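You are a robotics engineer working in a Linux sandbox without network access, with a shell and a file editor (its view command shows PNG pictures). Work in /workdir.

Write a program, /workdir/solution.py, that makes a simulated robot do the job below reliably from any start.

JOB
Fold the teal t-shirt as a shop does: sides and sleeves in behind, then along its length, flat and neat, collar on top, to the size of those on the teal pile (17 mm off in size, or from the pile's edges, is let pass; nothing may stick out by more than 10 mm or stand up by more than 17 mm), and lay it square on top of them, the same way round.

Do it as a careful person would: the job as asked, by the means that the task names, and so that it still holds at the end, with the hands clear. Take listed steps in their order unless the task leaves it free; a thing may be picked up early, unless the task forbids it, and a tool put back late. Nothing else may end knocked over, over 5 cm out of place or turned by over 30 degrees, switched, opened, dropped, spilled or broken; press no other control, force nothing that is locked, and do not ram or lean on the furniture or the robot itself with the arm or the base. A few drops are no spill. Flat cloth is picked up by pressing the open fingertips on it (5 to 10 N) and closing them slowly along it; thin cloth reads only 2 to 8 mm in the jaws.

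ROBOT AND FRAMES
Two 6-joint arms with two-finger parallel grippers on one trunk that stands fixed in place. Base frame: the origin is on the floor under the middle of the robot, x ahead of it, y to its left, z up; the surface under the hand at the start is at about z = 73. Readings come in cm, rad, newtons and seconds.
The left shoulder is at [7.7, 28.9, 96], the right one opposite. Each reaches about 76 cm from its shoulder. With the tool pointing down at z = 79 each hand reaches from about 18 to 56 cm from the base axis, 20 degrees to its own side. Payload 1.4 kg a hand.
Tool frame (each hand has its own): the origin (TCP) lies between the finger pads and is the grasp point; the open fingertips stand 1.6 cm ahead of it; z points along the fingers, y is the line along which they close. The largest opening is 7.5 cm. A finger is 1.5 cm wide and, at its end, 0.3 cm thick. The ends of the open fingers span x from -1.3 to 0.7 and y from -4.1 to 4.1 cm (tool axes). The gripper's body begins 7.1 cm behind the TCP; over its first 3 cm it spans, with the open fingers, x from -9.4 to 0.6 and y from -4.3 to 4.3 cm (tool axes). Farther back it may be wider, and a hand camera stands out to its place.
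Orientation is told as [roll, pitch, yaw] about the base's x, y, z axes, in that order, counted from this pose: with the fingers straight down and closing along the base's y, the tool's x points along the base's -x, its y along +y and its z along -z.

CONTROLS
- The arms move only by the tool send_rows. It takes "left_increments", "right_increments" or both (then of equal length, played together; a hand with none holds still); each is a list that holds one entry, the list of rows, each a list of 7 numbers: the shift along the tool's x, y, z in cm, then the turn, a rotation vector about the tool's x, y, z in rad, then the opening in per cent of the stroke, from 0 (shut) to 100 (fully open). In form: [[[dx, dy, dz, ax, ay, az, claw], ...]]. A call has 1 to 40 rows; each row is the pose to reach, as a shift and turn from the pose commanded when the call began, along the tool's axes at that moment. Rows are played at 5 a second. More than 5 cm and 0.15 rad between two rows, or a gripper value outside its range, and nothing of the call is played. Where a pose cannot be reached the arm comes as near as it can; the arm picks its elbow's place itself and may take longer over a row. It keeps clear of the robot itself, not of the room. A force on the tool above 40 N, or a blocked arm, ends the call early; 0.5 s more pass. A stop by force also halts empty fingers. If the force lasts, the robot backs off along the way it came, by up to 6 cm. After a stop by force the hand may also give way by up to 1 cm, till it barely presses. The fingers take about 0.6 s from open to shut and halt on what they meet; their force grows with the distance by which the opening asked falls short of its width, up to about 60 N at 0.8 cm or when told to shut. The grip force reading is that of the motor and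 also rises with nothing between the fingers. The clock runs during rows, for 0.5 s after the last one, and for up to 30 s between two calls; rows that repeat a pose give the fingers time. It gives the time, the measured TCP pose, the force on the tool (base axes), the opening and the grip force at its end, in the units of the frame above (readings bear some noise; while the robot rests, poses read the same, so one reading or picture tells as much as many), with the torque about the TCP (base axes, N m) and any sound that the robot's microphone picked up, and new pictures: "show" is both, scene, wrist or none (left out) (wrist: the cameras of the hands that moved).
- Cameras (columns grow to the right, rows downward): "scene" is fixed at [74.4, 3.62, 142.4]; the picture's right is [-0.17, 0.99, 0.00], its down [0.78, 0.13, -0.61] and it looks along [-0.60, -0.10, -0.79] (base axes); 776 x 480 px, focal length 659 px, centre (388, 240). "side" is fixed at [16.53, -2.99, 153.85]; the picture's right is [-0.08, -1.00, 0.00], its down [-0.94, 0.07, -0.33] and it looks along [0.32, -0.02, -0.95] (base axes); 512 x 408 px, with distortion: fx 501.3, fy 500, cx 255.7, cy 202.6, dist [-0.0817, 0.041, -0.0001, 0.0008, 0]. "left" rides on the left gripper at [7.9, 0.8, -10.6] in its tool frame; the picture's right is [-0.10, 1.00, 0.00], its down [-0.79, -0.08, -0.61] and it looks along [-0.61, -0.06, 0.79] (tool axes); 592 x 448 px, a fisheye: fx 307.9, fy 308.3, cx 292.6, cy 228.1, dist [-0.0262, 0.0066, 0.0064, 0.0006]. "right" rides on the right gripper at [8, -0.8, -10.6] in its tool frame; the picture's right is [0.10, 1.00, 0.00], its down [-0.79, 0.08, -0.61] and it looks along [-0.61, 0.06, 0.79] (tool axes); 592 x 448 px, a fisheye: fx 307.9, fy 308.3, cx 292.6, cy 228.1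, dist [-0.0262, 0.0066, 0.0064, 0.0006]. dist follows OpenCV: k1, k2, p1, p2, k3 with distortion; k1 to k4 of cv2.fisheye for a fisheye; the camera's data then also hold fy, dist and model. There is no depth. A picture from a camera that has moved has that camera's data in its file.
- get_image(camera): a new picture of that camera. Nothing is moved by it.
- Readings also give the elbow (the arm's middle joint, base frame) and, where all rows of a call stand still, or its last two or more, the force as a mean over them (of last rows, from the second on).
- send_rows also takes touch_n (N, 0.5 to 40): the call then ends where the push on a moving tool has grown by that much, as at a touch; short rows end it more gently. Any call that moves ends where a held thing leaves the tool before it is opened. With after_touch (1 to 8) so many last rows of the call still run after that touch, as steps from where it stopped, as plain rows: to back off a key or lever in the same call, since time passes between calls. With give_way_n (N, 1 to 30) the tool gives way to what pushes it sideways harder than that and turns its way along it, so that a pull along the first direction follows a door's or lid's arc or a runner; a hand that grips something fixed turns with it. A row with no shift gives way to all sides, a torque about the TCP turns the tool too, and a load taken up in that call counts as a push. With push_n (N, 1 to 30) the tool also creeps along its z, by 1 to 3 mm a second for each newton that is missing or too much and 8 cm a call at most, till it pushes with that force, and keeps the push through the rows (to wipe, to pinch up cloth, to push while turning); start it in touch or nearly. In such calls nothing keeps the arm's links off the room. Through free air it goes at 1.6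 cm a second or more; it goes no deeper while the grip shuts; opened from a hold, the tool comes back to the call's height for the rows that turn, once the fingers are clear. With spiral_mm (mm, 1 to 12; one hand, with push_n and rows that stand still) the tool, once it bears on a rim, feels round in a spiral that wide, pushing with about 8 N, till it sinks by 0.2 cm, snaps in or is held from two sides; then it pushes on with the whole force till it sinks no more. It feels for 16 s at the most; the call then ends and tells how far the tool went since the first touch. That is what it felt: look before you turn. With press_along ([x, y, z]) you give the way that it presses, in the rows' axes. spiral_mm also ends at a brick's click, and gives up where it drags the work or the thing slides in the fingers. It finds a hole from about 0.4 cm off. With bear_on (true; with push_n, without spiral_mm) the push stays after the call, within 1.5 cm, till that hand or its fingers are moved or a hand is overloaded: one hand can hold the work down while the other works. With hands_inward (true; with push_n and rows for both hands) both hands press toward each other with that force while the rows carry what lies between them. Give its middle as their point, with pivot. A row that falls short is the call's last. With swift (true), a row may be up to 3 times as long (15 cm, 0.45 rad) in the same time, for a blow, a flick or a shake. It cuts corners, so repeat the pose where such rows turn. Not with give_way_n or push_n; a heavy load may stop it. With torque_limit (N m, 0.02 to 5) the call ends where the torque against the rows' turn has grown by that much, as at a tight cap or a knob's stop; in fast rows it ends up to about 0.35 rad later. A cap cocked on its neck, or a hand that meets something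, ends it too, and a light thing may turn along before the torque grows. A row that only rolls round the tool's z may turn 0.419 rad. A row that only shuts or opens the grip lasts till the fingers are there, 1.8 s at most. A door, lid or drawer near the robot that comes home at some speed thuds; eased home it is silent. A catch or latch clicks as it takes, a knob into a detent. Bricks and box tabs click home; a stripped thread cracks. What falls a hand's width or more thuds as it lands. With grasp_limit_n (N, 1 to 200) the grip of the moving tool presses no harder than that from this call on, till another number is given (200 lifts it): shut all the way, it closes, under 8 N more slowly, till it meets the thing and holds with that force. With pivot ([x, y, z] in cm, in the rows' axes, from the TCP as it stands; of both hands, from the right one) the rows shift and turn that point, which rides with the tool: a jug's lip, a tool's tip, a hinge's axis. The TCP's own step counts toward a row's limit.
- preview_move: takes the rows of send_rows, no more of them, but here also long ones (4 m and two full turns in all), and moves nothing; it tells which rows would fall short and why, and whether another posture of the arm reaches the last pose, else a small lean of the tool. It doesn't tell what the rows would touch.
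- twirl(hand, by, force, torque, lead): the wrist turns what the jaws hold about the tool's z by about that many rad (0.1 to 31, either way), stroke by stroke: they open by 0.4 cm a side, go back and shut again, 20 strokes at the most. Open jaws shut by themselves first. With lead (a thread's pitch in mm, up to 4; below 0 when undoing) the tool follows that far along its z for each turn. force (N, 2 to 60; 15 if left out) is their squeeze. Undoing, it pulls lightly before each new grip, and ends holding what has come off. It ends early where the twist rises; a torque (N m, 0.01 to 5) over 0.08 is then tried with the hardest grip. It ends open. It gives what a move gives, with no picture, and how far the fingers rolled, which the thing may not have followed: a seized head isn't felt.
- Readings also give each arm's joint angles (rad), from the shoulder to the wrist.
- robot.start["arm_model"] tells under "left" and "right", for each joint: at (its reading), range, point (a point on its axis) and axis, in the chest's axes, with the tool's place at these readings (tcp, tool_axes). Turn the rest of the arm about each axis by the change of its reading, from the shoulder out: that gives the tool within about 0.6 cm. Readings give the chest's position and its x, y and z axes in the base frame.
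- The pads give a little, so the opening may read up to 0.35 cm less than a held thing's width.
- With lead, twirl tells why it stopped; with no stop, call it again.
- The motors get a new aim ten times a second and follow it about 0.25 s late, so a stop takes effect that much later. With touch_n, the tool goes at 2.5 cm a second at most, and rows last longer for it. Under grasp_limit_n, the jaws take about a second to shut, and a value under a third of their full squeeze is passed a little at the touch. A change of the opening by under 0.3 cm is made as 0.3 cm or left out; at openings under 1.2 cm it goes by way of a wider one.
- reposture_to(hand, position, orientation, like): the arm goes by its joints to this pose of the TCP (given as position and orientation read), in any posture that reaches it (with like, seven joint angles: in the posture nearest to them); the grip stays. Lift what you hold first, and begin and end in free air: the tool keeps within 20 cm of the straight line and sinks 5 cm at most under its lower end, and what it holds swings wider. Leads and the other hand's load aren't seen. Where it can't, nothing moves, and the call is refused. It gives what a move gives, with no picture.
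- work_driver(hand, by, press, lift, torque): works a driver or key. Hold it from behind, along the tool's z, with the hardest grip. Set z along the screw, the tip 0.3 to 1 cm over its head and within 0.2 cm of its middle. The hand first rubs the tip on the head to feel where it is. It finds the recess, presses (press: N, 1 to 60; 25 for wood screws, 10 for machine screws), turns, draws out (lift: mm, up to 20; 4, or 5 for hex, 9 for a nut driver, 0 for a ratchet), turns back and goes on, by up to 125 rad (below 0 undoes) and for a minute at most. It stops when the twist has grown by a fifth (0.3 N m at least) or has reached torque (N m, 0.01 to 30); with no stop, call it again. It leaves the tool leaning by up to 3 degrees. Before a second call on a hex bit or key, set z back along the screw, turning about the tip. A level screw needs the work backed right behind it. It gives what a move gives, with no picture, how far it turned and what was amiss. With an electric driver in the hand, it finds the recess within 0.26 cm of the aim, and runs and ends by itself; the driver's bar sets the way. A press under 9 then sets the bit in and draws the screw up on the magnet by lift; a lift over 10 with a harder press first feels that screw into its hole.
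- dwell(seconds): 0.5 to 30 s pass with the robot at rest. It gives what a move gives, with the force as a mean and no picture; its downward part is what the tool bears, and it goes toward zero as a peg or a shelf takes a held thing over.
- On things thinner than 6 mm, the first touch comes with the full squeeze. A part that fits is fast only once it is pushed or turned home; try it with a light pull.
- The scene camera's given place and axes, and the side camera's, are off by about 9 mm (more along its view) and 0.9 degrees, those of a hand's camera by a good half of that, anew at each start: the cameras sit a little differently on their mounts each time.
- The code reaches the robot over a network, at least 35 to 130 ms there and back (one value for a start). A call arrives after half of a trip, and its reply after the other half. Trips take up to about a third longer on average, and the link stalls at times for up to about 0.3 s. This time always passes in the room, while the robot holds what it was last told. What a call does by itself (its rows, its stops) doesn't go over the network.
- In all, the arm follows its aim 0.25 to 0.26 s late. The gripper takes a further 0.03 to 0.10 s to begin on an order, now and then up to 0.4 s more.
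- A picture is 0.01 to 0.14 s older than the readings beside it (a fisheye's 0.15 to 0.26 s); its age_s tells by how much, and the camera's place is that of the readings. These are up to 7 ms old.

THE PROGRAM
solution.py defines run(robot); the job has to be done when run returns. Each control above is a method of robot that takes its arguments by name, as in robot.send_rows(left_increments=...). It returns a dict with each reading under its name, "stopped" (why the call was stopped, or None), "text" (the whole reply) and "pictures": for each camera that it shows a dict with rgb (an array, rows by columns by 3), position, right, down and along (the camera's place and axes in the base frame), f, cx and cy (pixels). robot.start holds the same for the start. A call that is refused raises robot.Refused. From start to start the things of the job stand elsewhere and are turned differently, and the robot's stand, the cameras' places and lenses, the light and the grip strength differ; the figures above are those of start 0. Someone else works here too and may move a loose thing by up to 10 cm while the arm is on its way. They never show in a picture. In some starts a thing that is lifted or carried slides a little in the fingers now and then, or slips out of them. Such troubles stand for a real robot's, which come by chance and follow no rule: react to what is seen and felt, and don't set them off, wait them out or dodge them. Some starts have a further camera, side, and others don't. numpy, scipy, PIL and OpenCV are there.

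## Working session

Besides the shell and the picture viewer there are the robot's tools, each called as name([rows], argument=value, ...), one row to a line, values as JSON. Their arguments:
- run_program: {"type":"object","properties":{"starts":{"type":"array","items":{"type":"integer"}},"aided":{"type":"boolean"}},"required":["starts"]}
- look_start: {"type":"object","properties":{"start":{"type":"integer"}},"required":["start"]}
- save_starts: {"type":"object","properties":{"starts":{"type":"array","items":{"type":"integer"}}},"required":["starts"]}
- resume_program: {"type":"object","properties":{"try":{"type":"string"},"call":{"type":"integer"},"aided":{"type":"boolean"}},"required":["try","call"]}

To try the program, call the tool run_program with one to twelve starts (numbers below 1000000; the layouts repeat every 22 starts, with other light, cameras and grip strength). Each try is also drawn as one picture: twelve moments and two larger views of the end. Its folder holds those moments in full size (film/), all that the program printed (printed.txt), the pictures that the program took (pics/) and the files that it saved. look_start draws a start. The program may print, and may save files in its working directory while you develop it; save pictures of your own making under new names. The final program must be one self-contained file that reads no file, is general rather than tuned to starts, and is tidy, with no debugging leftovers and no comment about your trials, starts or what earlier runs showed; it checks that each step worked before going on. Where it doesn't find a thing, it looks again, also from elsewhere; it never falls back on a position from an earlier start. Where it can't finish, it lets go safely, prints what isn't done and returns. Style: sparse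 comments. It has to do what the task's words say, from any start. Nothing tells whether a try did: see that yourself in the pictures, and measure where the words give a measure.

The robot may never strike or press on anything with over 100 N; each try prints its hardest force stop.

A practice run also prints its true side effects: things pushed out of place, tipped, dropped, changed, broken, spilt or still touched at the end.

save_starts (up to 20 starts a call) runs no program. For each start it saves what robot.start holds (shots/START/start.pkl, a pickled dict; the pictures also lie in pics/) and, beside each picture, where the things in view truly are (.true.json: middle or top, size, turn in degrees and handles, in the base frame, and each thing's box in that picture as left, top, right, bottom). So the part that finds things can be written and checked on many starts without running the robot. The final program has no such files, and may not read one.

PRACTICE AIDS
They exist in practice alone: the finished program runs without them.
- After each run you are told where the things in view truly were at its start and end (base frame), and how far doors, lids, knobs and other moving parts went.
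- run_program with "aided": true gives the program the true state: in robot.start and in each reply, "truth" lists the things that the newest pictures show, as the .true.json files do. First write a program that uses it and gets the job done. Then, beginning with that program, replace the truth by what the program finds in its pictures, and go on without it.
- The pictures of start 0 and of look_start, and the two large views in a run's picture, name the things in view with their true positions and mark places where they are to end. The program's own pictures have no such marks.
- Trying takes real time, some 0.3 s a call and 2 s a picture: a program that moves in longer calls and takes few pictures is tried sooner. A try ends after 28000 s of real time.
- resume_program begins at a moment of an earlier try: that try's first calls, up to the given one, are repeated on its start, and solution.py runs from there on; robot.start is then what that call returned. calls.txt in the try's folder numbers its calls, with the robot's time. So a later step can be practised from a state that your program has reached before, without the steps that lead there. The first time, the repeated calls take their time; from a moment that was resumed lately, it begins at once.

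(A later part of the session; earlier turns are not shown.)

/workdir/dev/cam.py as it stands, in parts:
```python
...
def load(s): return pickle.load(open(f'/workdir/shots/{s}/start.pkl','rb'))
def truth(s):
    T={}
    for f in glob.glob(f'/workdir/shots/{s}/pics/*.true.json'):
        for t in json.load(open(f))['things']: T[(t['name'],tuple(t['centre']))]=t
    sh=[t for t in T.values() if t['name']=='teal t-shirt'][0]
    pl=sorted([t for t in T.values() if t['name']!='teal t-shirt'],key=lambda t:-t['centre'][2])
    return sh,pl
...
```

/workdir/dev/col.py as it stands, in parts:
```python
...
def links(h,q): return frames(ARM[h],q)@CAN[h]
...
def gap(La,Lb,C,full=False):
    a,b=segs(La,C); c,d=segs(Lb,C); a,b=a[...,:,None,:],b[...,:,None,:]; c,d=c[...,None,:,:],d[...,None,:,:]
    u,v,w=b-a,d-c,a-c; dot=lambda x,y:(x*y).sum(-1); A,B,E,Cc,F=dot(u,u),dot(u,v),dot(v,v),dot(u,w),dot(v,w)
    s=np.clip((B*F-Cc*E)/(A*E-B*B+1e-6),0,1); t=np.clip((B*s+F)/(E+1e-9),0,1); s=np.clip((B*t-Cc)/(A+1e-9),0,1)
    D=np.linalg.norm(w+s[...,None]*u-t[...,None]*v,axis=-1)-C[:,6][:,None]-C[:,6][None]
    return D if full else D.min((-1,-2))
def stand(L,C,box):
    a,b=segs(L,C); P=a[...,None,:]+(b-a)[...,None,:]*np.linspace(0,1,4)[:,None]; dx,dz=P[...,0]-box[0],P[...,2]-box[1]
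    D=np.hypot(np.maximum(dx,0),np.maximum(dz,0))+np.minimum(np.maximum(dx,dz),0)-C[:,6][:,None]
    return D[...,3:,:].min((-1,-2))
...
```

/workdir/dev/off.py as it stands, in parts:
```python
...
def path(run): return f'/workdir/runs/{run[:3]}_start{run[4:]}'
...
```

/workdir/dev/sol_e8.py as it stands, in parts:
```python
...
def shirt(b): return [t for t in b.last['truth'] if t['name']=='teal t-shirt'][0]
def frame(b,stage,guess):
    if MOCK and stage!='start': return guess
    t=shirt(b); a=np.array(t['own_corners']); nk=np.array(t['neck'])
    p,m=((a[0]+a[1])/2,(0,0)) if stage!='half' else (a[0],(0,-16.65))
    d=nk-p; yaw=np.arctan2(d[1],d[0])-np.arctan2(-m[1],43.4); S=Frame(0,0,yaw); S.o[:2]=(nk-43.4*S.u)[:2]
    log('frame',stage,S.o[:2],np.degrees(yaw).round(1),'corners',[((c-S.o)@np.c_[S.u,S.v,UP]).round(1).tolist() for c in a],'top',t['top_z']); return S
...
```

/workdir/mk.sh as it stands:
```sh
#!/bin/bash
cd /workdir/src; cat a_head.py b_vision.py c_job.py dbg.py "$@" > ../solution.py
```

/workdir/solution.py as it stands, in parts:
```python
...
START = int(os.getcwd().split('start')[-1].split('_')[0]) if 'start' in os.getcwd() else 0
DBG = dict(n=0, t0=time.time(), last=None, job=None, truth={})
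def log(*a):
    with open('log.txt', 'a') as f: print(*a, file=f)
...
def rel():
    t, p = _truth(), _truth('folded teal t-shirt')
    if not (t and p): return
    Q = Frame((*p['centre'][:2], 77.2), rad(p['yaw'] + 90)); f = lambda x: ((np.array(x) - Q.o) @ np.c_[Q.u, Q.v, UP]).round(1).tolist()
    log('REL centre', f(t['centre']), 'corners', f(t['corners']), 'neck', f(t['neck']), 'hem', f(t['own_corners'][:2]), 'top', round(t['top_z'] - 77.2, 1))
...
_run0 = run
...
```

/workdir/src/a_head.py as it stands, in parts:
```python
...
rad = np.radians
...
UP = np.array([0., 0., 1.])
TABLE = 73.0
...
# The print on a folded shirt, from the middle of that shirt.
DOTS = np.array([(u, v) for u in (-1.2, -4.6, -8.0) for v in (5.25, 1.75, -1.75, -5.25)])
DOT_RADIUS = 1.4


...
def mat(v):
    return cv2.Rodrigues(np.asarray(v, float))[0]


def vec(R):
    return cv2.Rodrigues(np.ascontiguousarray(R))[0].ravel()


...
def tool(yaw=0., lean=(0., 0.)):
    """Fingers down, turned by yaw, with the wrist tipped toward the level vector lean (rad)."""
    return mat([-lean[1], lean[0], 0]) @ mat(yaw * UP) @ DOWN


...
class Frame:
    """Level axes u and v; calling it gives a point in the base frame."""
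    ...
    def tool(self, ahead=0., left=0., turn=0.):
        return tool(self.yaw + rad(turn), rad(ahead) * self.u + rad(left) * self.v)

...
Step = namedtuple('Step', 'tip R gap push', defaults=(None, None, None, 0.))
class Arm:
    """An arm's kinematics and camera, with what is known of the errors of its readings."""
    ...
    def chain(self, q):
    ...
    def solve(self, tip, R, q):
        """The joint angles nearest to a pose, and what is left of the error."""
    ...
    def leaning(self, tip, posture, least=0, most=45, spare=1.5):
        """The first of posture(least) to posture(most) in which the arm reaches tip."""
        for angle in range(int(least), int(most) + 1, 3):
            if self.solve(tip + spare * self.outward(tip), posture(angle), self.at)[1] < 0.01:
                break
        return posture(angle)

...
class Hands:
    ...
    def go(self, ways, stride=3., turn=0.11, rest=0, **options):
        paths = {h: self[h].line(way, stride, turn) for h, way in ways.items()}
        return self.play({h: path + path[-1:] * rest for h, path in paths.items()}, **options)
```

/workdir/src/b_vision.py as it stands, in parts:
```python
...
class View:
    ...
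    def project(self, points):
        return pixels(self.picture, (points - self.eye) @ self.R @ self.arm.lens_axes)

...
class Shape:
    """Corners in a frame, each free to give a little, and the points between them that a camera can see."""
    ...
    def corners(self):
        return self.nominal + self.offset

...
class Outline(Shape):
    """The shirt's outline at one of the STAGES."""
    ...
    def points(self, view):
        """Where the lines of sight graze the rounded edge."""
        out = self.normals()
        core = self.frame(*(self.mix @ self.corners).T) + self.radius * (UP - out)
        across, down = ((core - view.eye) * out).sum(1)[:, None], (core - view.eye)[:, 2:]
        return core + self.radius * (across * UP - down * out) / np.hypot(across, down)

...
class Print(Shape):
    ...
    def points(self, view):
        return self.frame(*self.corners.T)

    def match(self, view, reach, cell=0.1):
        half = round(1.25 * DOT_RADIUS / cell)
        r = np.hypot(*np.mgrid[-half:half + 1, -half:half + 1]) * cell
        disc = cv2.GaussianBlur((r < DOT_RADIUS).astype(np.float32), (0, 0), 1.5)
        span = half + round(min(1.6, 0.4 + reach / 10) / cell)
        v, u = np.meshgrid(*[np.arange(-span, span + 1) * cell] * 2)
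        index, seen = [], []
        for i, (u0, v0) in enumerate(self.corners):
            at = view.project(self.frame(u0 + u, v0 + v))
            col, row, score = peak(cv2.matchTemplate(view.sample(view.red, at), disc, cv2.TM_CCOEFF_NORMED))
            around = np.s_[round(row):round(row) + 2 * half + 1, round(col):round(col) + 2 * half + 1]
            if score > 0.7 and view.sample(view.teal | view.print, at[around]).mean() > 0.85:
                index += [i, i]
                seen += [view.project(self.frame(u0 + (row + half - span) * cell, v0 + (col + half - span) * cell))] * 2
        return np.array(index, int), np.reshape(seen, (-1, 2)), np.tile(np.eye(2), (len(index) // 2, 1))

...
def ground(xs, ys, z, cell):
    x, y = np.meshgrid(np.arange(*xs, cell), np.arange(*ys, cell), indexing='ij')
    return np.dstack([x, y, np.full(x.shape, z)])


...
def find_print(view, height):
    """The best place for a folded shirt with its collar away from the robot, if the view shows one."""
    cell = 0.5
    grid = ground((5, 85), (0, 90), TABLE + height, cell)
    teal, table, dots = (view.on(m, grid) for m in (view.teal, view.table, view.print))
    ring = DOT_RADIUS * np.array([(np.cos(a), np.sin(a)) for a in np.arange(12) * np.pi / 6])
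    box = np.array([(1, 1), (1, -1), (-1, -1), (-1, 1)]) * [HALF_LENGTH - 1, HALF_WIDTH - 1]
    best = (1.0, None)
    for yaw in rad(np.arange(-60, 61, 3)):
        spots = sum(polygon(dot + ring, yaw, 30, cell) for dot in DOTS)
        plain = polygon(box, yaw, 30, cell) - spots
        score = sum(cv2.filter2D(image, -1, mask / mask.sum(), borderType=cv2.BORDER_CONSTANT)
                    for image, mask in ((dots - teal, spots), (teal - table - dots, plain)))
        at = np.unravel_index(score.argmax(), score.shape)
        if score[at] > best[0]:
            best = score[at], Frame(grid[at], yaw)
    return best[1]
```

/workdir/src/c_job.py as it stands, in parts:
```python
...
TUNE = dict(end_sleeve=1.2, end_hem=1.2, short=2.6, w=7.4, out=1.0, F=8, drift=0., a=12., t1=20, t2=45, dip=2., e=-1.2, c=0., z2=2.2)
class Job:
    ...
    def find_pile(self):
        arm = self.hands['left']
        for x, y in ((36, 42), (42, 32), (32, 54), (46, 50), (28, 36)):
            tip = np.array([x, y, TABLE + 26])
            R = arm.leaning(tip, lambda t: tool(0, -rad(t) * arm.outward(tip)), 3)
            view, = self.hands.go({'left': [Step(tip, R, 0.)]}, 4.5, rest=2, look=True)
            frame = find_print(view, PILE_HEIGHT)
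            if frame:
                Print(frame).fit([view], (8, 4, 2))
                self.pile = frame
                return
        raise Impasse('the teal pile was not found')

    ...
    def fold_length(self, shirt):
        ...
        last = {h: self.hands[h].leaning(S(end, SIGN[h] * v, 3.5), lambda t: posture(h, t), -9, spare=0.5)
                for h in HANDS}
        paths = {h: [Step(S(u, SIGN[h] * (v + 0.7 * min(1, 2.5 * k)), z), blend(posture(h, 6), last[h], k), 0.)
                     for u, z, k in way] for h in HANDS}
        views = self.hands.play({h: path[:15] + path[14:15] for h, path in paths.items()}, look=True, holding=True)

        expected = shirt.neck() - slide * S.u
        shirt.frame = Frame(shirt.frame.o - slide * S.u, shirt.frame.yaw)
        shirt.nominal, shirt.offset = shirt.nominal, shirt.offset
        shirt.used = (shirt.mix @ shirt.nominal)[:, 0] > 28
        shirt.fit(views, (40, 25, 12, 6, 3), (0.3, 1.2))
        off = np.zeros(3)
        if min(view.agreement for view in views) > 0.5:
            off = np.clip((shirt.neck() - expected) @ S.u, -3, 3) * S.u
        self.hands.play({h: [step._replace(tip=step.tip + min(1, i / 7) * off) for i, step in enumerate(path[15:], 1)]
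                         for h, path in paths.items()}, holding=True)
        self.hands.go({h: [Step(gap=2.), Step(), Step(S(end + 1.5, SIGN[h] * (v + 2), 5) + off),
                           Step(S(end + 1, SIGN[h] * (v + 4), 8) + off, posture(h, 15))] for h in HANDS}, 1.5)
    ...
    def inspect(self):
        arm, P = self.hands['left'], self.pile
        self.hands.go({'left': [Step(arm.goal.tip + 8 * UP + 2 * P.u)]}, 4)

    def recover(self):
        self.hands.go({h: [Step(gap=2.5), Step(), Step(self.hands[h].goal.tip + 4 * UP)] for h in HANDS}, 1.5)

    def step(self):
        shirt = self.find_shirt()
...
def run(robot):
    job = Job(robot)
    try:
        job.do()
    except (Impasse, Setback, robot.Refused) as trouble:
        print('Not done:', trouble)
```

View /workdir/dev/m.png

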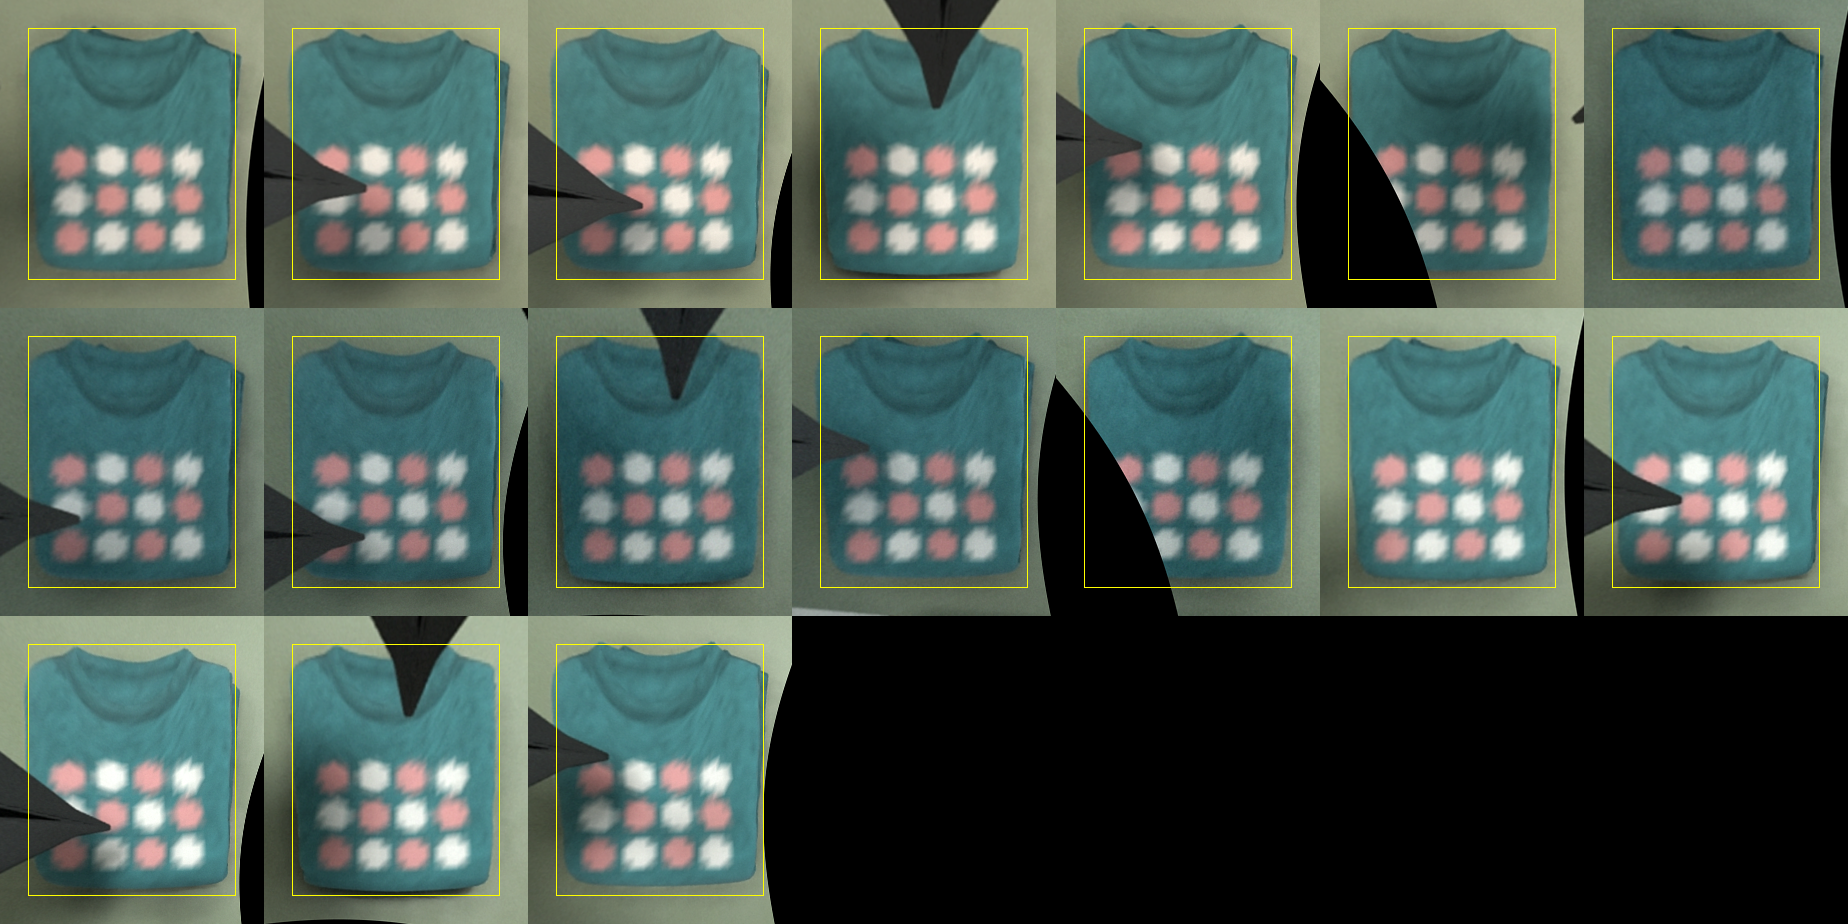

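```bash
cd /workdir/src; python3 - <<'E'
s=open('a_head.py').read()
s=s.replace("""DOTS = np.array([(u, v) for u in (-1.2, -4.6, -8.0) for v in (5.25, 1.75, -1.75, -5.25)])
DOT_RADIUS = 1.4
""","""DOTS = np.array([(u, v) for u in (-0.9, -4.3, -7.8) for v in (5.3, 1.85, -1.6, -5.15)])
DOT_DEPTHS = np.tile([0.35, 0.8, 0.85, 0.55], 3)
DOT_RADIUS = 1.4
""")
open('a_head.py','w').write(s)
s=open('b_vision.py').read()
s=s.replace("""        return self.frame(*self.corners.T)

    def match(self, view, reach, cell=0.1):""","""        return self.frame(*self.corners.T, -DOT_DEPTHS)

    def match(self, view, reach, cell=0.1):""")
s=s.replace("""        for i, (u0, v0) in enumerate(self.corners):
            at = view.project(self.frame(u0 + u, v0 + v))""","""        for i, dot in enumerate(self.points(view)):
            patch = Frame(dot, self.frame.yaw)
            at = view.project(patch(u, v))""")
s=s.replace("view.project(self.frame(u0 + (row + half - span) * cell, v0 + (col + half - span) * cell))","view.project(patch((row + half - span) * cell, (col + half - span) * cell))")
s=s.replace("grid = ground((5, 85), (0, 90), TABLE + height, cell)","grid = ground((5, 85), (0, 90), TABLE + height - DOT_DEPTHS.mean(), cell)").replace("best = score[at], Frame(grid[at], yaw)","best = score[at], Frame(grid[at] + DOT_DEPTHS.mean() * UP, yaw)")
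open('b_vision.py','w').write(s)
s=open('c_job.py').read()
s=s.replace("((36, 42), (42, 32), (32, 54), (46, 50), (28, 36))","((30, 42), (40, 32), (30, 54), (44, 52), (26, 32))")
s=s.replace("        shirt.nominal, shirt.offset = shirt.nominal, shirt.offset\n","")
s=s.replace("""        self.hands.go({'left': [Step(arm.goal.tip + 8 * UP + 2 * P.u)]}, 4)
""","""        self.hands.go({'left': [Step(arm.goal.tip + 8 * UP + 2 * P.u)]}, 4)
        for u, v, z in ((0, 3, 23), (-7, 0, 15), (6, 0, 14)):
            tip = P(u, v, z)
            R = arm.leaning(tip, lambda t: P.tool(-t, 0, 90), 0, 66)
            self.hands.go({'left': [Step(tip, R, 0.)]}, 4, 0.14, rest=2, look=True)
""")
open('c_job.py','w').write(s)
E
cat > x2.py <<'E'


def flank(J):
    arm, P = J.hands['left'], J.pile
    J.hands.go({'left': [Step(P(-2, -12, 17), P.tool(-10, -10, 70)), Step(P(-2, -20, 1.5), P.tool(0, -40, 80), 7.5)]}, 4, rest=1, look=True)
    J.hands.go({'left': [Step(P(-2, -15, 14), P.tool(-10, -10, 70), 0.)]}, 4)
def experiment(robot):
    w, drift = [(7.4, 0), (6, 1), (7.4, 1), (6, 0)][START // 22 % 4]; TUNE.update(w=w, drift=drift); log(TUNE); DBG['both'] = True
    _run0(robot); rel()
E
cat > /workdir/dev/mock2.py <<'E'
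import sys,os,pickle,importlib,numpy as np
sys.path[:0]=['/workdir','/workdir/dev']
from cam import load,truth
import solution as S
import col
from g1 import C,BOX
class Mock:
    class Refused(Exception): pass
    def __init__(s,n):
        s.start=load(n%22); t,p=truth(n%22); s.start['truth']=[t]+p; s.A={h:S.Arm(h,s.start) for h in S.HANDS}; s.r=dict(s.start); s.r.pop('truth'); s.r['text']=''
        oc=np.array(t['own_corners']); d=np.array(t['neck'])-oc[:2].mean(0); s.F=S.Frame((*oc[:2].mean(0)[:2],73),np.arctan2(d[1],d[0])); s.stage='flat'; s.P=S.Frame((*p[0]['centre'][:2],77.2),S.rad(p[0]['yaw']+90))
    def send_rows(s,swift=False,show=None,**k):
        L={h:[] for h in S.HANDS}; r=dict(s.r); r['stopped']=None; worst=0
        for h,A in s.A.items():
            if h+'_increments' not in k: continue
            rows=np.array(k[h+'_increments'][0]); assert len(rows)<=40 and rows[:,6].min()>=0 and rows[:,6].max()<=100
            full=np.vstack([np.zeros(7),rows]); m=3 if swift else 1
            assert np.linalg.norm(np.diff(full[:,:3],axis=0),axis=1).max()<=5*m
            assert max(np.linalg.norm(S.vec(S.mat(x[3:6]).T@S.mat(y[3:6]))) for x,y in zip(full,full[1:]))<=0.15*m
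            p0,R0=A.chain(A.aim)[:2]; p0=p0-R0@S.TIP
            for x in rows:
                R=R0@S.mat(x[3:6]); A.aim=A.solve(p0+R0@x[:3]+R@S.TIP,R,A.aim)[0]; L[h].append(col.links(h,A.aim))
                d=A.aim-S.SAG-A.q; A.q=A.q+np.sign(d)*np.maximum(abs(d)-S.FRICTION,0)
            p,R=A.chain(A.q)[:2]
            if p[2]<73.1: A.q=A.solve(np.r_[p[:2],73.1],R,A.q)[0]
            q=np.zeros(7); q[S.JOINTS]=A.q; r[h+'_joint angles']=list(q); r[h+'_width']=max(0.3,rows[-1,6]*0.075); n=len(rows)
        L={h:np.array(L[h] or [col.links(h,A.aim)]) for h,A in s.A.items()}; G=col.gap(L['left'],L['right'],C); S.log(f"gap {G.min():.1f} at {G.argmin()}/{len(G)} stand {min(col.stand(l,C,BOX).min() for l in L.values()):.1f}"+(' swift' if swift else ''))
        r['t']=r['t']+n*0.2+0.6; s.r=r; return r
if __name__=='__main__':
  for n in map(int,sys.argv[2:]):
    d=f'/tmp/mock/x_start{n}'; os.makedirs(d,exist_ok=True); os.chdir(d); importlib.reload(S)
    if os.path.exists('log.txt'): os.remove('log.txt')
    M=Mock(n)
    class V:
        def __init__(s,p,arm): s.arm=arm; s.agreement=1; s.moved=np.zeros(6)
    S.View=V; S.Shape.fit=lambda s,*a:s; S.misfit=lambda *a:0; S.Arm.adopt=lambda *a:None; S.pickle=type('p',(),dict(dump=lambda *a:None))
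    S.find_shirt=lambda *a:S.Outline(M.stage,M.F); S.find_print=lambda *a:M.P
    slid=S.Frame.slid
    def wrap(name,after):
        f=getattr(S.Job,name)
        def g(s,*a): r=f(s,*a); after(); return r
        g.__code__=g.__code__.replace(co_name='go'); setattr(S.Job,name,g)
    def sl(s,t): M.T=slid(s,t); return M.T
    S.Frame.slid=sl
    wrap('drag',lambda:setattr(M,'F',M.T)); wrap('fold_side',lambda:setattr(M,'stage',{'flat':'half','half':'strip'}[M.stage]))
    wrap('fold_length',lambda:(setattr(M,'stage','packet'),setattr(M,'F',S.Frame(M.F(-5.4,0),M.F.yaw))))
    rows0=S.Arm.rows
    def rows(s,path):
        q=s.q; w=0
        for st in path: q,e=s.solve(st.tip,st.R,q); w=max(w,e)
        if w>0.3: S.log(f'lean {np.degrees(w/3):.0f}')
        return rows0(s,path)
    S.Arm.rows=rows
    if hasattr(S,'mock_patch'): S.mock_patch(M)
    S.run(M); T=open('log.txt').read().split('\n'); g=''; out=[]; le=''
    for l in T:
        if l.startswith('gap'): g=l
        elif l.startswith('lean'): le+=' '+l
        elif l.startswith('#'):
            w=g.split()
            if sys.argv[1]=='v' or le or float(w[1])<1.5 or float(w[5])<1: out.append(l.split(' real')[0]+' '+g+le)
            le=''; last=l
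        elif l and not l.startswith('    ') and not l.startswith('{') and not l.startswith('REL'): out.append(l)
    print('==',n,last.split(' real')[0]); print('\n'.join(out))
E
cd /workdir; ./mk.sh x2.py; time python3 dev/mock2.py v 9
```

```text
== 9 #44 inspect t=124.8
#1 find_pile t=2.2 gap 12.5 at 0/8 stand 11.3
#2 go_home t=4.2 gap 28.0 at 4/7 stand 13.4 swift
#3 drag t=7.4 gap 8.5 at 10/13 stand 2.5
#4 drag t=10.8 gap 9.0 at 2/14 stand 2.2
#5 go_home t=14.0 gap 11.5 at 0/13 stand 4.6 swift
#6 fold_side t=18.2 gap 2.4 at 15/18 stand 2.8 swift
#7 pinch t=20.2 gap 3.0 at 0/7 stand 1.9
#8 pinch t=22.6 gap 5.0 at 0/9 stand 1.9
#9 pinch t=24.0 gap 3.1 at 1/4 stand 2.7
#10 fold_side t=27.8 gap 5.0 at 12/16 stand 3.7
#11 fold_side t=29.6 gap 4.7 at 2/6 stand 3.7
#12 go_home t=32.8 gap 5.0 at 0/13 stand 4.4
#13 fold_side t=37.0 gap 2.4 at 15/18 stand 2.8
#14 pinch t=39.0 gap 2.7 at 0/7 stand 1.9
#15 pinch t=41.4 gap 5.2 at 0/9 stand 1.9
#16 pinch t=42.8 gap 3.1 at 1/4 stand 2.7
#17 fold_side t=46.6 gap 5.0 at 12/16 stand 3.7
#18 fold_side t=48.4 gap 4.6 at 2/6 stand 3.8
#19 go_home t=51.6 gap 4.9 at 0/13 stand 4.3
#20 fold_length t=56.0 gap 5.1 at 16/19 stand 4.3 swift
#21 pinch t=58.2 gap 4.8 at 0/8 stand 2.4
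#22 pinch t=60.6 gap 8.6 at 0/9 stand 2.4
#23 pinch t=62.0 gap 5.6 at 3/4 stand 4.0
#24 fold_length t=65.8 gap 5.4 at 4/16 stand 4.7
#25 fold_length t=68.6 gap 7.2 at 0/11 stand 24.3
#26 fold_length t=70.8 gap 7.6 at 0/8 stand 32.9
#27 go_home t=74.8 gap 14.9 at 4/17 stand 22.6
#28 survey t=78.2 gap 31.8 at 0/14 stand 19.7
#29 survey t=79.8 gap 48.1 at 2/5 stand 10.2
#30 survey t=81.2 gap 50.4 at 0/4 stand 2.8
#31 survey t=82.4 gap 48.9 at 2/3 stand 7.5 swift
#32 go_home t=85.8 gap 28.2 at 11/14 stand 12.2 swift
#33 take_packet t=90.2 gap 22.2 at 16/19 stand 15.7
#34 pinch t=93.0 gap 22.3 at 0/11 stand 15.7
#35 pinch t=96.4 gap 23.9 at 0/14 stand 15.7
#36 pinch t=98.0 gap 24.1 at 0/5 stand 15.7
#37 take_packet t=103.0 gap 22.8 at 7/22 stand 15.7
#38 lay t=111.4 gap 36.6 at 0/39 stand 15.7
#39 lay t=116.4 gap 52.1 at 0/22 stand 0.2
#40 lay t=118.8 gap 51.9 at 8/9 stand 1.4
#41 inspect t=120.0 gap 51.4 at 1/3 stand 10.1
#42 inspect t=121.4 gap 52.4 at 0/4 stand 15.7
#43 inspect t=123.0 gap 50.1 at 2/5 stand 8.8
#44 inspect t=124.8 gap 52.1 at 3/6 stand 11.3
real	0m3.805s
user	0m3.948s
sys	0m0.052s
```

```bash
cd /workdir; ls; wc -l src/*.py; cat mk.sh; ls runs | tail -15
```

```text
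dev
mk.sh
pics
runs
shots
solution.py
src
start0
tools_sheet.py
  306 src/a_head.py
  289 src/b_vision.py
  288 src/c_job.py
   70 src/dbg.py
   10 src/x1.py
    9 src/x2.py
  972 total
#!/bin/bash
cd /workdir/src; cat a_head.py b_vision.py c_job.py dbg.py "$@" > ../solution.py
017_start43
018_start43
019_start43
020_start0
020_start11
020_start12
020_start15
020_start16
020_start19
020_start21
020_start3
020_start4
020_start6
020_start8
020_start9
```

```bash
cd /workdir; cat src/a_head.py
```

```text
"""Fold the teal t-shirt as a shop does and lay it on the teal pile. Lengths in cm, forces in N."""
import re
from collections import namedtuple

import cv2
import numpy as np
from scipy.interpolate import PchipInterpolator
from scipy.ndimage import binary_dilation, map_coordinates
from scipy.optimize import least_squares, nnls

rad = np.radians
HANDS = ('left', 'right')
SIGN = {'left': 1, 'right': -1}
OTHER = {'left': 'right', 'right': 'left'}
UP = np.array([0., 0., 1.])
TABLE = 73.0

DOWN = np.diag([-1., 1., -1.])
TIP = np.array([0.35, 0., 1.6])
STROKE = 7.5
HELD = 0.12
JOINTS = [0, 1, 3, 4, 5, 6]
FRICTION = rad([0.4, 1.5, 1.0, 1.15, 0.6, 0.9])
SAG = rad([0., -0.25, 0., 0., 0., 0.])
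STIFFNESS = np.array([8000., 8000., 8000., 1000., 1000., 1000.])

# The shirt's own axes: u from the middle of the hem to the collar, v to the left.
NECK, MIDDLE, GYRATION = 43.4, 21.5, 15.5
HALF_WIDTH, HALF_LENGTH, PILE_HEIGHT = 9.45, 11.45, 4.2
CREASE = 21.6
# Half outlines; each corner is u, v, how far each of these may be off, and the radius of the edge.
COLLAR = [(43.65, 6.9, .2, .2, .25), (45., 5.3, .2, .2, .25), (43.75, 2.8, .2, .2, .25), (NECK, 0., .2, .2, .25)]
OPEN = [(0., 0., .25, .1, .25), (0., 8.3, .25, .1, .25), (0., 16.65, .25, .5, .25), (8.8, 16.65, .1, .4, .25),
        (17.6, 16.65, .1, .3, .25), (26.4, 16.62, .2, .2, .25), (24.55, 20.3, .4, .4, .25),
        (34.15, 26.1, .4, .4, .25), (37.6, 20.3, .3, .2, .25), (40., 15.9, .2, .2, .25),
        (41.1, 13.4, .2, .2, .25)] + COLLAR
SHOULDER = [(32., HALF_WIDTH, .1, 1., .9), (42.5, HALF_WIDTH, .6, 1., .6)] + COLLAR
TUCKED = [(0., 0., .4, .1, .3), (0., HALF_WIDTH, .7, 1., .7), (10.5, HALF_WIDTH, .1, 1., .9),
          (21., HALF_WIDTH, .1, 1., .9)] + SHOULDER
DOUBLED = [(CREASE, 0., 1.5, .1, 1.8), (CREASE, HALF_WIDTH, 1.5, 1., 1.5)] + SHOULDER
STAGES = {'flat': (OPEN, OPEN), 'half': (TUCKED, OPEN), 'strip': (TUCKED, TUCKED), 'packet': (DOUBLED, DOUBLED)}
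# The print on a folded shirt, from the middle of that shirt.
DOTS = np.array([(u, v) for u in (-0.9, -4.3, -7.8) for v in (5.3, 1.85, -1.6, -5.15)])
DOT_DEPTHS = np.tile([0.35, 0.8, 0.85, 0.55], 3)
DOT_RADIUS = 1.4


class Setback(Exception):
    """A step did not work; the hands have to come clear and look again."""


class Impasse(Exception):
    """The job cannot be finished."""


def mat(v):
    return cv2.Rodrigues(np.asarray(v, float))[0]


def vec(R):
    return cv2.Rodrigues(np.ascontiguousarray(R))[0].ravel()


def unit(v):
    return np.asarray(v, float) / np.linalg.norm(v)


def level(v):
    return unit(np.asarray(v) * [1, 1, 0])


def blend(A, B, k):
    return A @ mat(vec(A.T @ B) * np.clip(k, 0, 1))


def tool(yaw=0., lean=(0., 0.)):
    """Fingers down, turned by yaw, with the wrist tipped toward the level vector lean (rad)."""
    return mat([-lean[1], lean[0], 0]) @ mat(yaw * UP) @ DOWN


def clearance(R, gap):
    """How far the lowest corner of the fingertips lies under the point between them."""
    return -min((R @ [x, y, 0])[2] for x in (-0.5, 1.0) for y in (-gap / 2 - 0.1, gap / 2 + 0.1))


def curve(way, count):
    """Even steps along a smooth curve; the first two columns of way measure its length."""
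    way = np.array(way, float)
    s = np.r_[0, np.cumsum(np.linalg.norm(np.diff(way[:, :2], axis=0), axis=1))]
    return PchipInterpolator(s, way)(np.linspace(0, s[-1], count + 1)[1:])


class Frame:
    """Level axes u and v; calling it gives a point in the base frame."""

    def __init__(self, origin, yaw):
        self.o, self.yaw = np.array(origin, float), yaw
        self.u = np.array([np.cos(yaw), np.sin(yaw), 0.])
        self.v = np.cross(UP, self.u)

    def __call__(self, u, v, z=0.):
        return self.o + np.multiply.outer(u, self.u) + np.multiply.outer(v, self.v) + np.multiply.outer(z, UP)

    def local(self, points):
        return (points - self.o) @ np.c_[self.u, self.v]

    def tool(self, ahead=0., left=0., turn=0.):
        return tool(self.yaw + rad(turn), rad(ahead) * self.u + rad(left) * self.v)

    def slid(self, twist):
        yaw = self.yaw + twist[2] / GYRATION
        middle = self(MIDDLE, 0) + mat((self.yaw + yaw) / 2 * UP) @ [twist[0], twist[1], 0]
        return Frame(Frame(middle, yaw)(-MIDDLE, 0), yaw)

    def twist_to(self, other):
        shift = (other(MIDDLE, 0) - self(MIDDLE, 0)) @ mat((self.yaw + other.yaw) / 2 * UP)
        return np.r_[shift[:2], GYRATION * (other.yaw - self.yaw)]


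Step = namedtuple('Step', 'tip R gap push', defaults=(None, None, None, 0.))


class Arm:
    """An arm's kinematics and camera, with what is known of the errors of its readings."""

    def __init__(self, hand, start):
        model, chest = start['arm_model'][hand], np.array(start['chest position'])
        self.at = np.array(model['at'])[JOINTS]
        self.low, self.high = np.array(model['range'])[JOINTS].T
        self.points = np.array(model['point'])[JOINTS] + chest
        self.axes = np.array([unit(a) for a in np.array(model['axis'])[JOINTS]])
        self.R0 = mat(vec(np.array(model['tool_axes']).T @ DOWN)) @ DOWN
        self.tip0 = np.array(model['tcp']) + chest + self.R0 @ TIP
        self.q, self.aim, self.gap = self.at.copy(), self.at.copy(), start[hand + '_width']
        self.shift, self.twist = np.zeros(3), np.zeros(6)
        self.lag, self.load = np.zeros(6), np.zeros(6)
        self.goal = Step(*self.pose(), self.gap)
        picture = start['pictures'][hand]
        self.lens = self.R0.T @ (picture['position'] - self.tip0)
        self.lens_axes = self.R0.T @ np.c_[picture['right'], picture['down'], picture['along']]
        self.align_camera(picture)

    def chain(self, q):
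        R, t, points, axes = np.eye(3), np.zeros(3), [], []
        for point, axis, angle in zip(self.points, self.axes, q - self.at):
            points.append(R @ point + t)
            axes.append(R @ axis)
            turn = mat(axis * angle)
            t, R = t + R @ (point - turn @ point), R @ turn
        return R @ self.tip0 + t, R @ self.R0, np.array(points), np.array(axes)

    def pose(self):
        return self.chain(self.q)[0] + self.shift, self.chain(self.q + self.twist)[1]

    def solve(self, tip, R, q):
        """The joint angles nearest to a pose, and what is left of the error."""
        low, high = self.low + 0.04, self.high - 0.04
        low[2] = 0.4
        for _ in range(60):
            now, _, points, axes = self.chain(q)
            J = np.vstack([np.cross(axes, now - points).T, 3 * axes.T])
            error = np.r_[tip - now - self.shift, 3 * vec(R @ self.chain(q + self.twist)[1].T)]
            step = J.T @ np.linalg.solve(J @ J.T + 0.3 * np.eye(6), error)
            stuck = ((q <= low) & (step < 0)) | ((q >= high) & (step > 0))
            if stuck.any():
                J = J * ~stuck
                step = J.T @ np.linalg.solve(J @ J.T + 0.3 * np.eye(6), error)
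            if np.abs(step).max() < 1e-4:
                break
            q = np.clip(q + step * min(1, 0.3 / np.abs(step).max()), low, high)
        return q, np.linalg.norm(error)

    def outward(self, tip):
        return level(tip - self.points[0])

    def leaning(self, tip, posture, least=0, most=45, spare=1.5):
        """The first of posture(least) to posture(most) in which the arm reaches tip."""
        for angle in range(int(least), int(most) + 1, 3):
            if self.solve(tip + spare * self.outward(tip), posture(angle), self.at)[1] < 0.01:
                break
        return posture(angle)

    def align_camera(self, picture):
        """Correct the camera's place on the hand by where it sees the open fingertips."""
        tips = np.array([[0.35, y, 0] for y in (-self.gap / 2 - 0.17, self.gap / 2 + 0.17)])

        def expected(d):
            return pixels(picture, (tips - self.lens - d[:3]) @ mat(d[3:]) @ self.lens_axes)

        seen = [fingertip(picture['rgb'], near, side) for near, side in zip(expected(np.zeros(6)), (1, -1))]
        if all(s is not None for s in seen):
            d = least_squares(lambda d: np.r_[(expected(d) - seen).ravel() / 0.7, d[:3] / 0.3, d[3:] / 0.005],
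                              np.zeros(6)).x
            self.lens, self.lens_axes = self.lens + d[:3], mat(d[3:]) @ self.lens_axes

    def adopt(self, view):
        """Take over the hand's pose as a fit has found it; the height stays as the joints read it."""
        tip = self.chain(view.q)[0]
        ray = view.R @ view.lens
        k = (tip[2] - view.tip[2]) / ray[2]
        twist = np.zeros(6)
        for _ in range(4):
            _, R, _, axes = self.chain(view.q + twist)
            twist[3:] += np.linalg.solve(axes[3:].T, vec(view.R @ R.T))
        self.errors = view.tip + k * ray - tip, twist, view.lens * (1 - k)

    @property
    def errors(self):
        return self.shift, self.twist, self.lens

    @errors.setter
    def errors(self, errors):
        self.shift, self.twist, self.lens = errors
        self.goal = Step(*self.pose(), self.goal.gap)

    def line(self, way, stride=3., turn=0.11):
        """Even steps from the present goal through the steps of way, whose empty fields stay as they are."""
        last, path = self.goal, []
        for step in way:
            step = Step(*(old if new is None else new for old, new in zip(last, step)))
            move, spin = step.tip - last.tip, vec(last.R.T @ step.R)
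            count = int(max(1, np.ceil(max(np.linalg.norm(move) / stride, np.linalg.norm(spin) / turn,
                                           abs(step.gap - last.gap) / 1.875))))
            path += [Step(last.tip + k * move, last.R @ mat(k * spin), last.gap + k * (step.gap - last.gap),
                          last.push + k * (step.push - last.push)) for k in np.arange(1, count + 1) / count]
            last = step
        return path

    def rows(self, path):
        """Rows for send_rows that lead the soft joints by their friction, their sag and the push asked for."""
        tip0, R0 = self.chain(self.aim)[:2]
        if self.goal.push > 0:
            q = self.solve(self.goal.tip, self.goal.R, self.q)[0]
        else:
            q = self.q
            self.lag = np.clip(self.aim - q - SAG - self.load, -1.3 * FRICTION, 1.3 * FRICTION)
        rows = []
        for step in path:
            before, q = q, self.solve(step.tip, step.R, q)[0]
            way = np.sign(q - before)
            lag = way * np.maximum(FRICTION, self.lag * way)
            self.lag = self.lag + (lag - self.lag) * (1 - np.exp(-np.abs(q - before) / rad(0.25)))
            tip, _, points, axes = self.chain(q)
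            self.load = -step.push * np.cross(axes, tip - points)[:, 2] / STIFFNESS
            self.aim = np.clip(q + SAG + self.lag + self.load, self.low + 0.01, self.high - 0.01)
            tip, R = self.chain(self.aim)[:2]
            opening = np.clip(100 * step.gap / STROKE, 0, 100)
            rows.append(np.r_[R0.T @ (tip - R @ TIP - tip0 + R0 @ TIP), vec(R0.T @ R), opening])
        self.goal = path[-1]
        return np.array(rows)

    def halt(self):
        self.aim, self.load = self.q.copy(), np.zeros(6)
        self.goal = Step(*self.pose(), self.goal.gap)


def is_swift(rows):
    rows = np.vstack([np.zeros(7), rows])
    return any(np.linalg.norm(b[:3] - a[:3]) > 4.95 or np.linalg.norm(vec(mat(a[3:6]).T @ mat(b[3:6]))) > 0.148
               for a, b in zip(rows, rows[1:]))


class Hands:
    def __init__(self, robot):
        self.robot = robot
        self.arms = {h: Arm(h, robot.start) for h in HANDS}

    def __getitem__(self, hand):
        return self.arms[hand]

    def send(self, paths, options):
        rows = {h: self[h].rows(path) for h, path in paths.items()}
        if any(is_swift(r) for r in rows.values()):
            options = dict(options, swift=True)
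        reply = self.robot.send_rows(**{h + '_increments': [r.tolist()] for h, r in rows.items()}, **options)
        for h, arm in self.arms.items():
            arm.q, arm.gap = np.array(reply[h + '_joint angles'])[JOINTS], reply[h + '_width']
        return reply

    def play(self, paths, look=False, holding=False, **options):
        """Play the hands' paths together; with look, return what their cameras see at the end."""
        count = max(map(len, paths.values()))
        paths = {h: path + path[-1:] * (count - len(path)) for h, path in paths.items()}
        done = 0
        while done < count:
            if look and count - done <= 40:
                options['show'] = 'wrist'
            reply = self.send({h: path[done:done + 40] for h, path in paths.items()}, options)
            stop = reply['stopped'] or ('out of reach' in reply['text'] and 'a pose was out of reach')
            if stop:
                for h in paths:
                    self[h].halt()
                if 'left the tool' not in stop:
                    raise Setback(stop)
            if holding and any(self[h].gap < HELD for h in paths):
                raise Setback('the cloth is not in the fingers')
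            row = re.search(r'row (\d+)', stop) if stop else None
            done += 40 if not stop else max(1, int(row.group(1)) - 1) if row else 1
        if look:
            return [View(reply['pictures'][h], self[h]) for h in paths]

    def go(self, ways, stride=3., turn=0.11, rest=0, **options):
        paths = {h: self[h].line(way, stride, turn) for h, way in ways.items()}
        return self.play({h: path + path[-1:] * rest for h, path in paths.items()}, **options)
```

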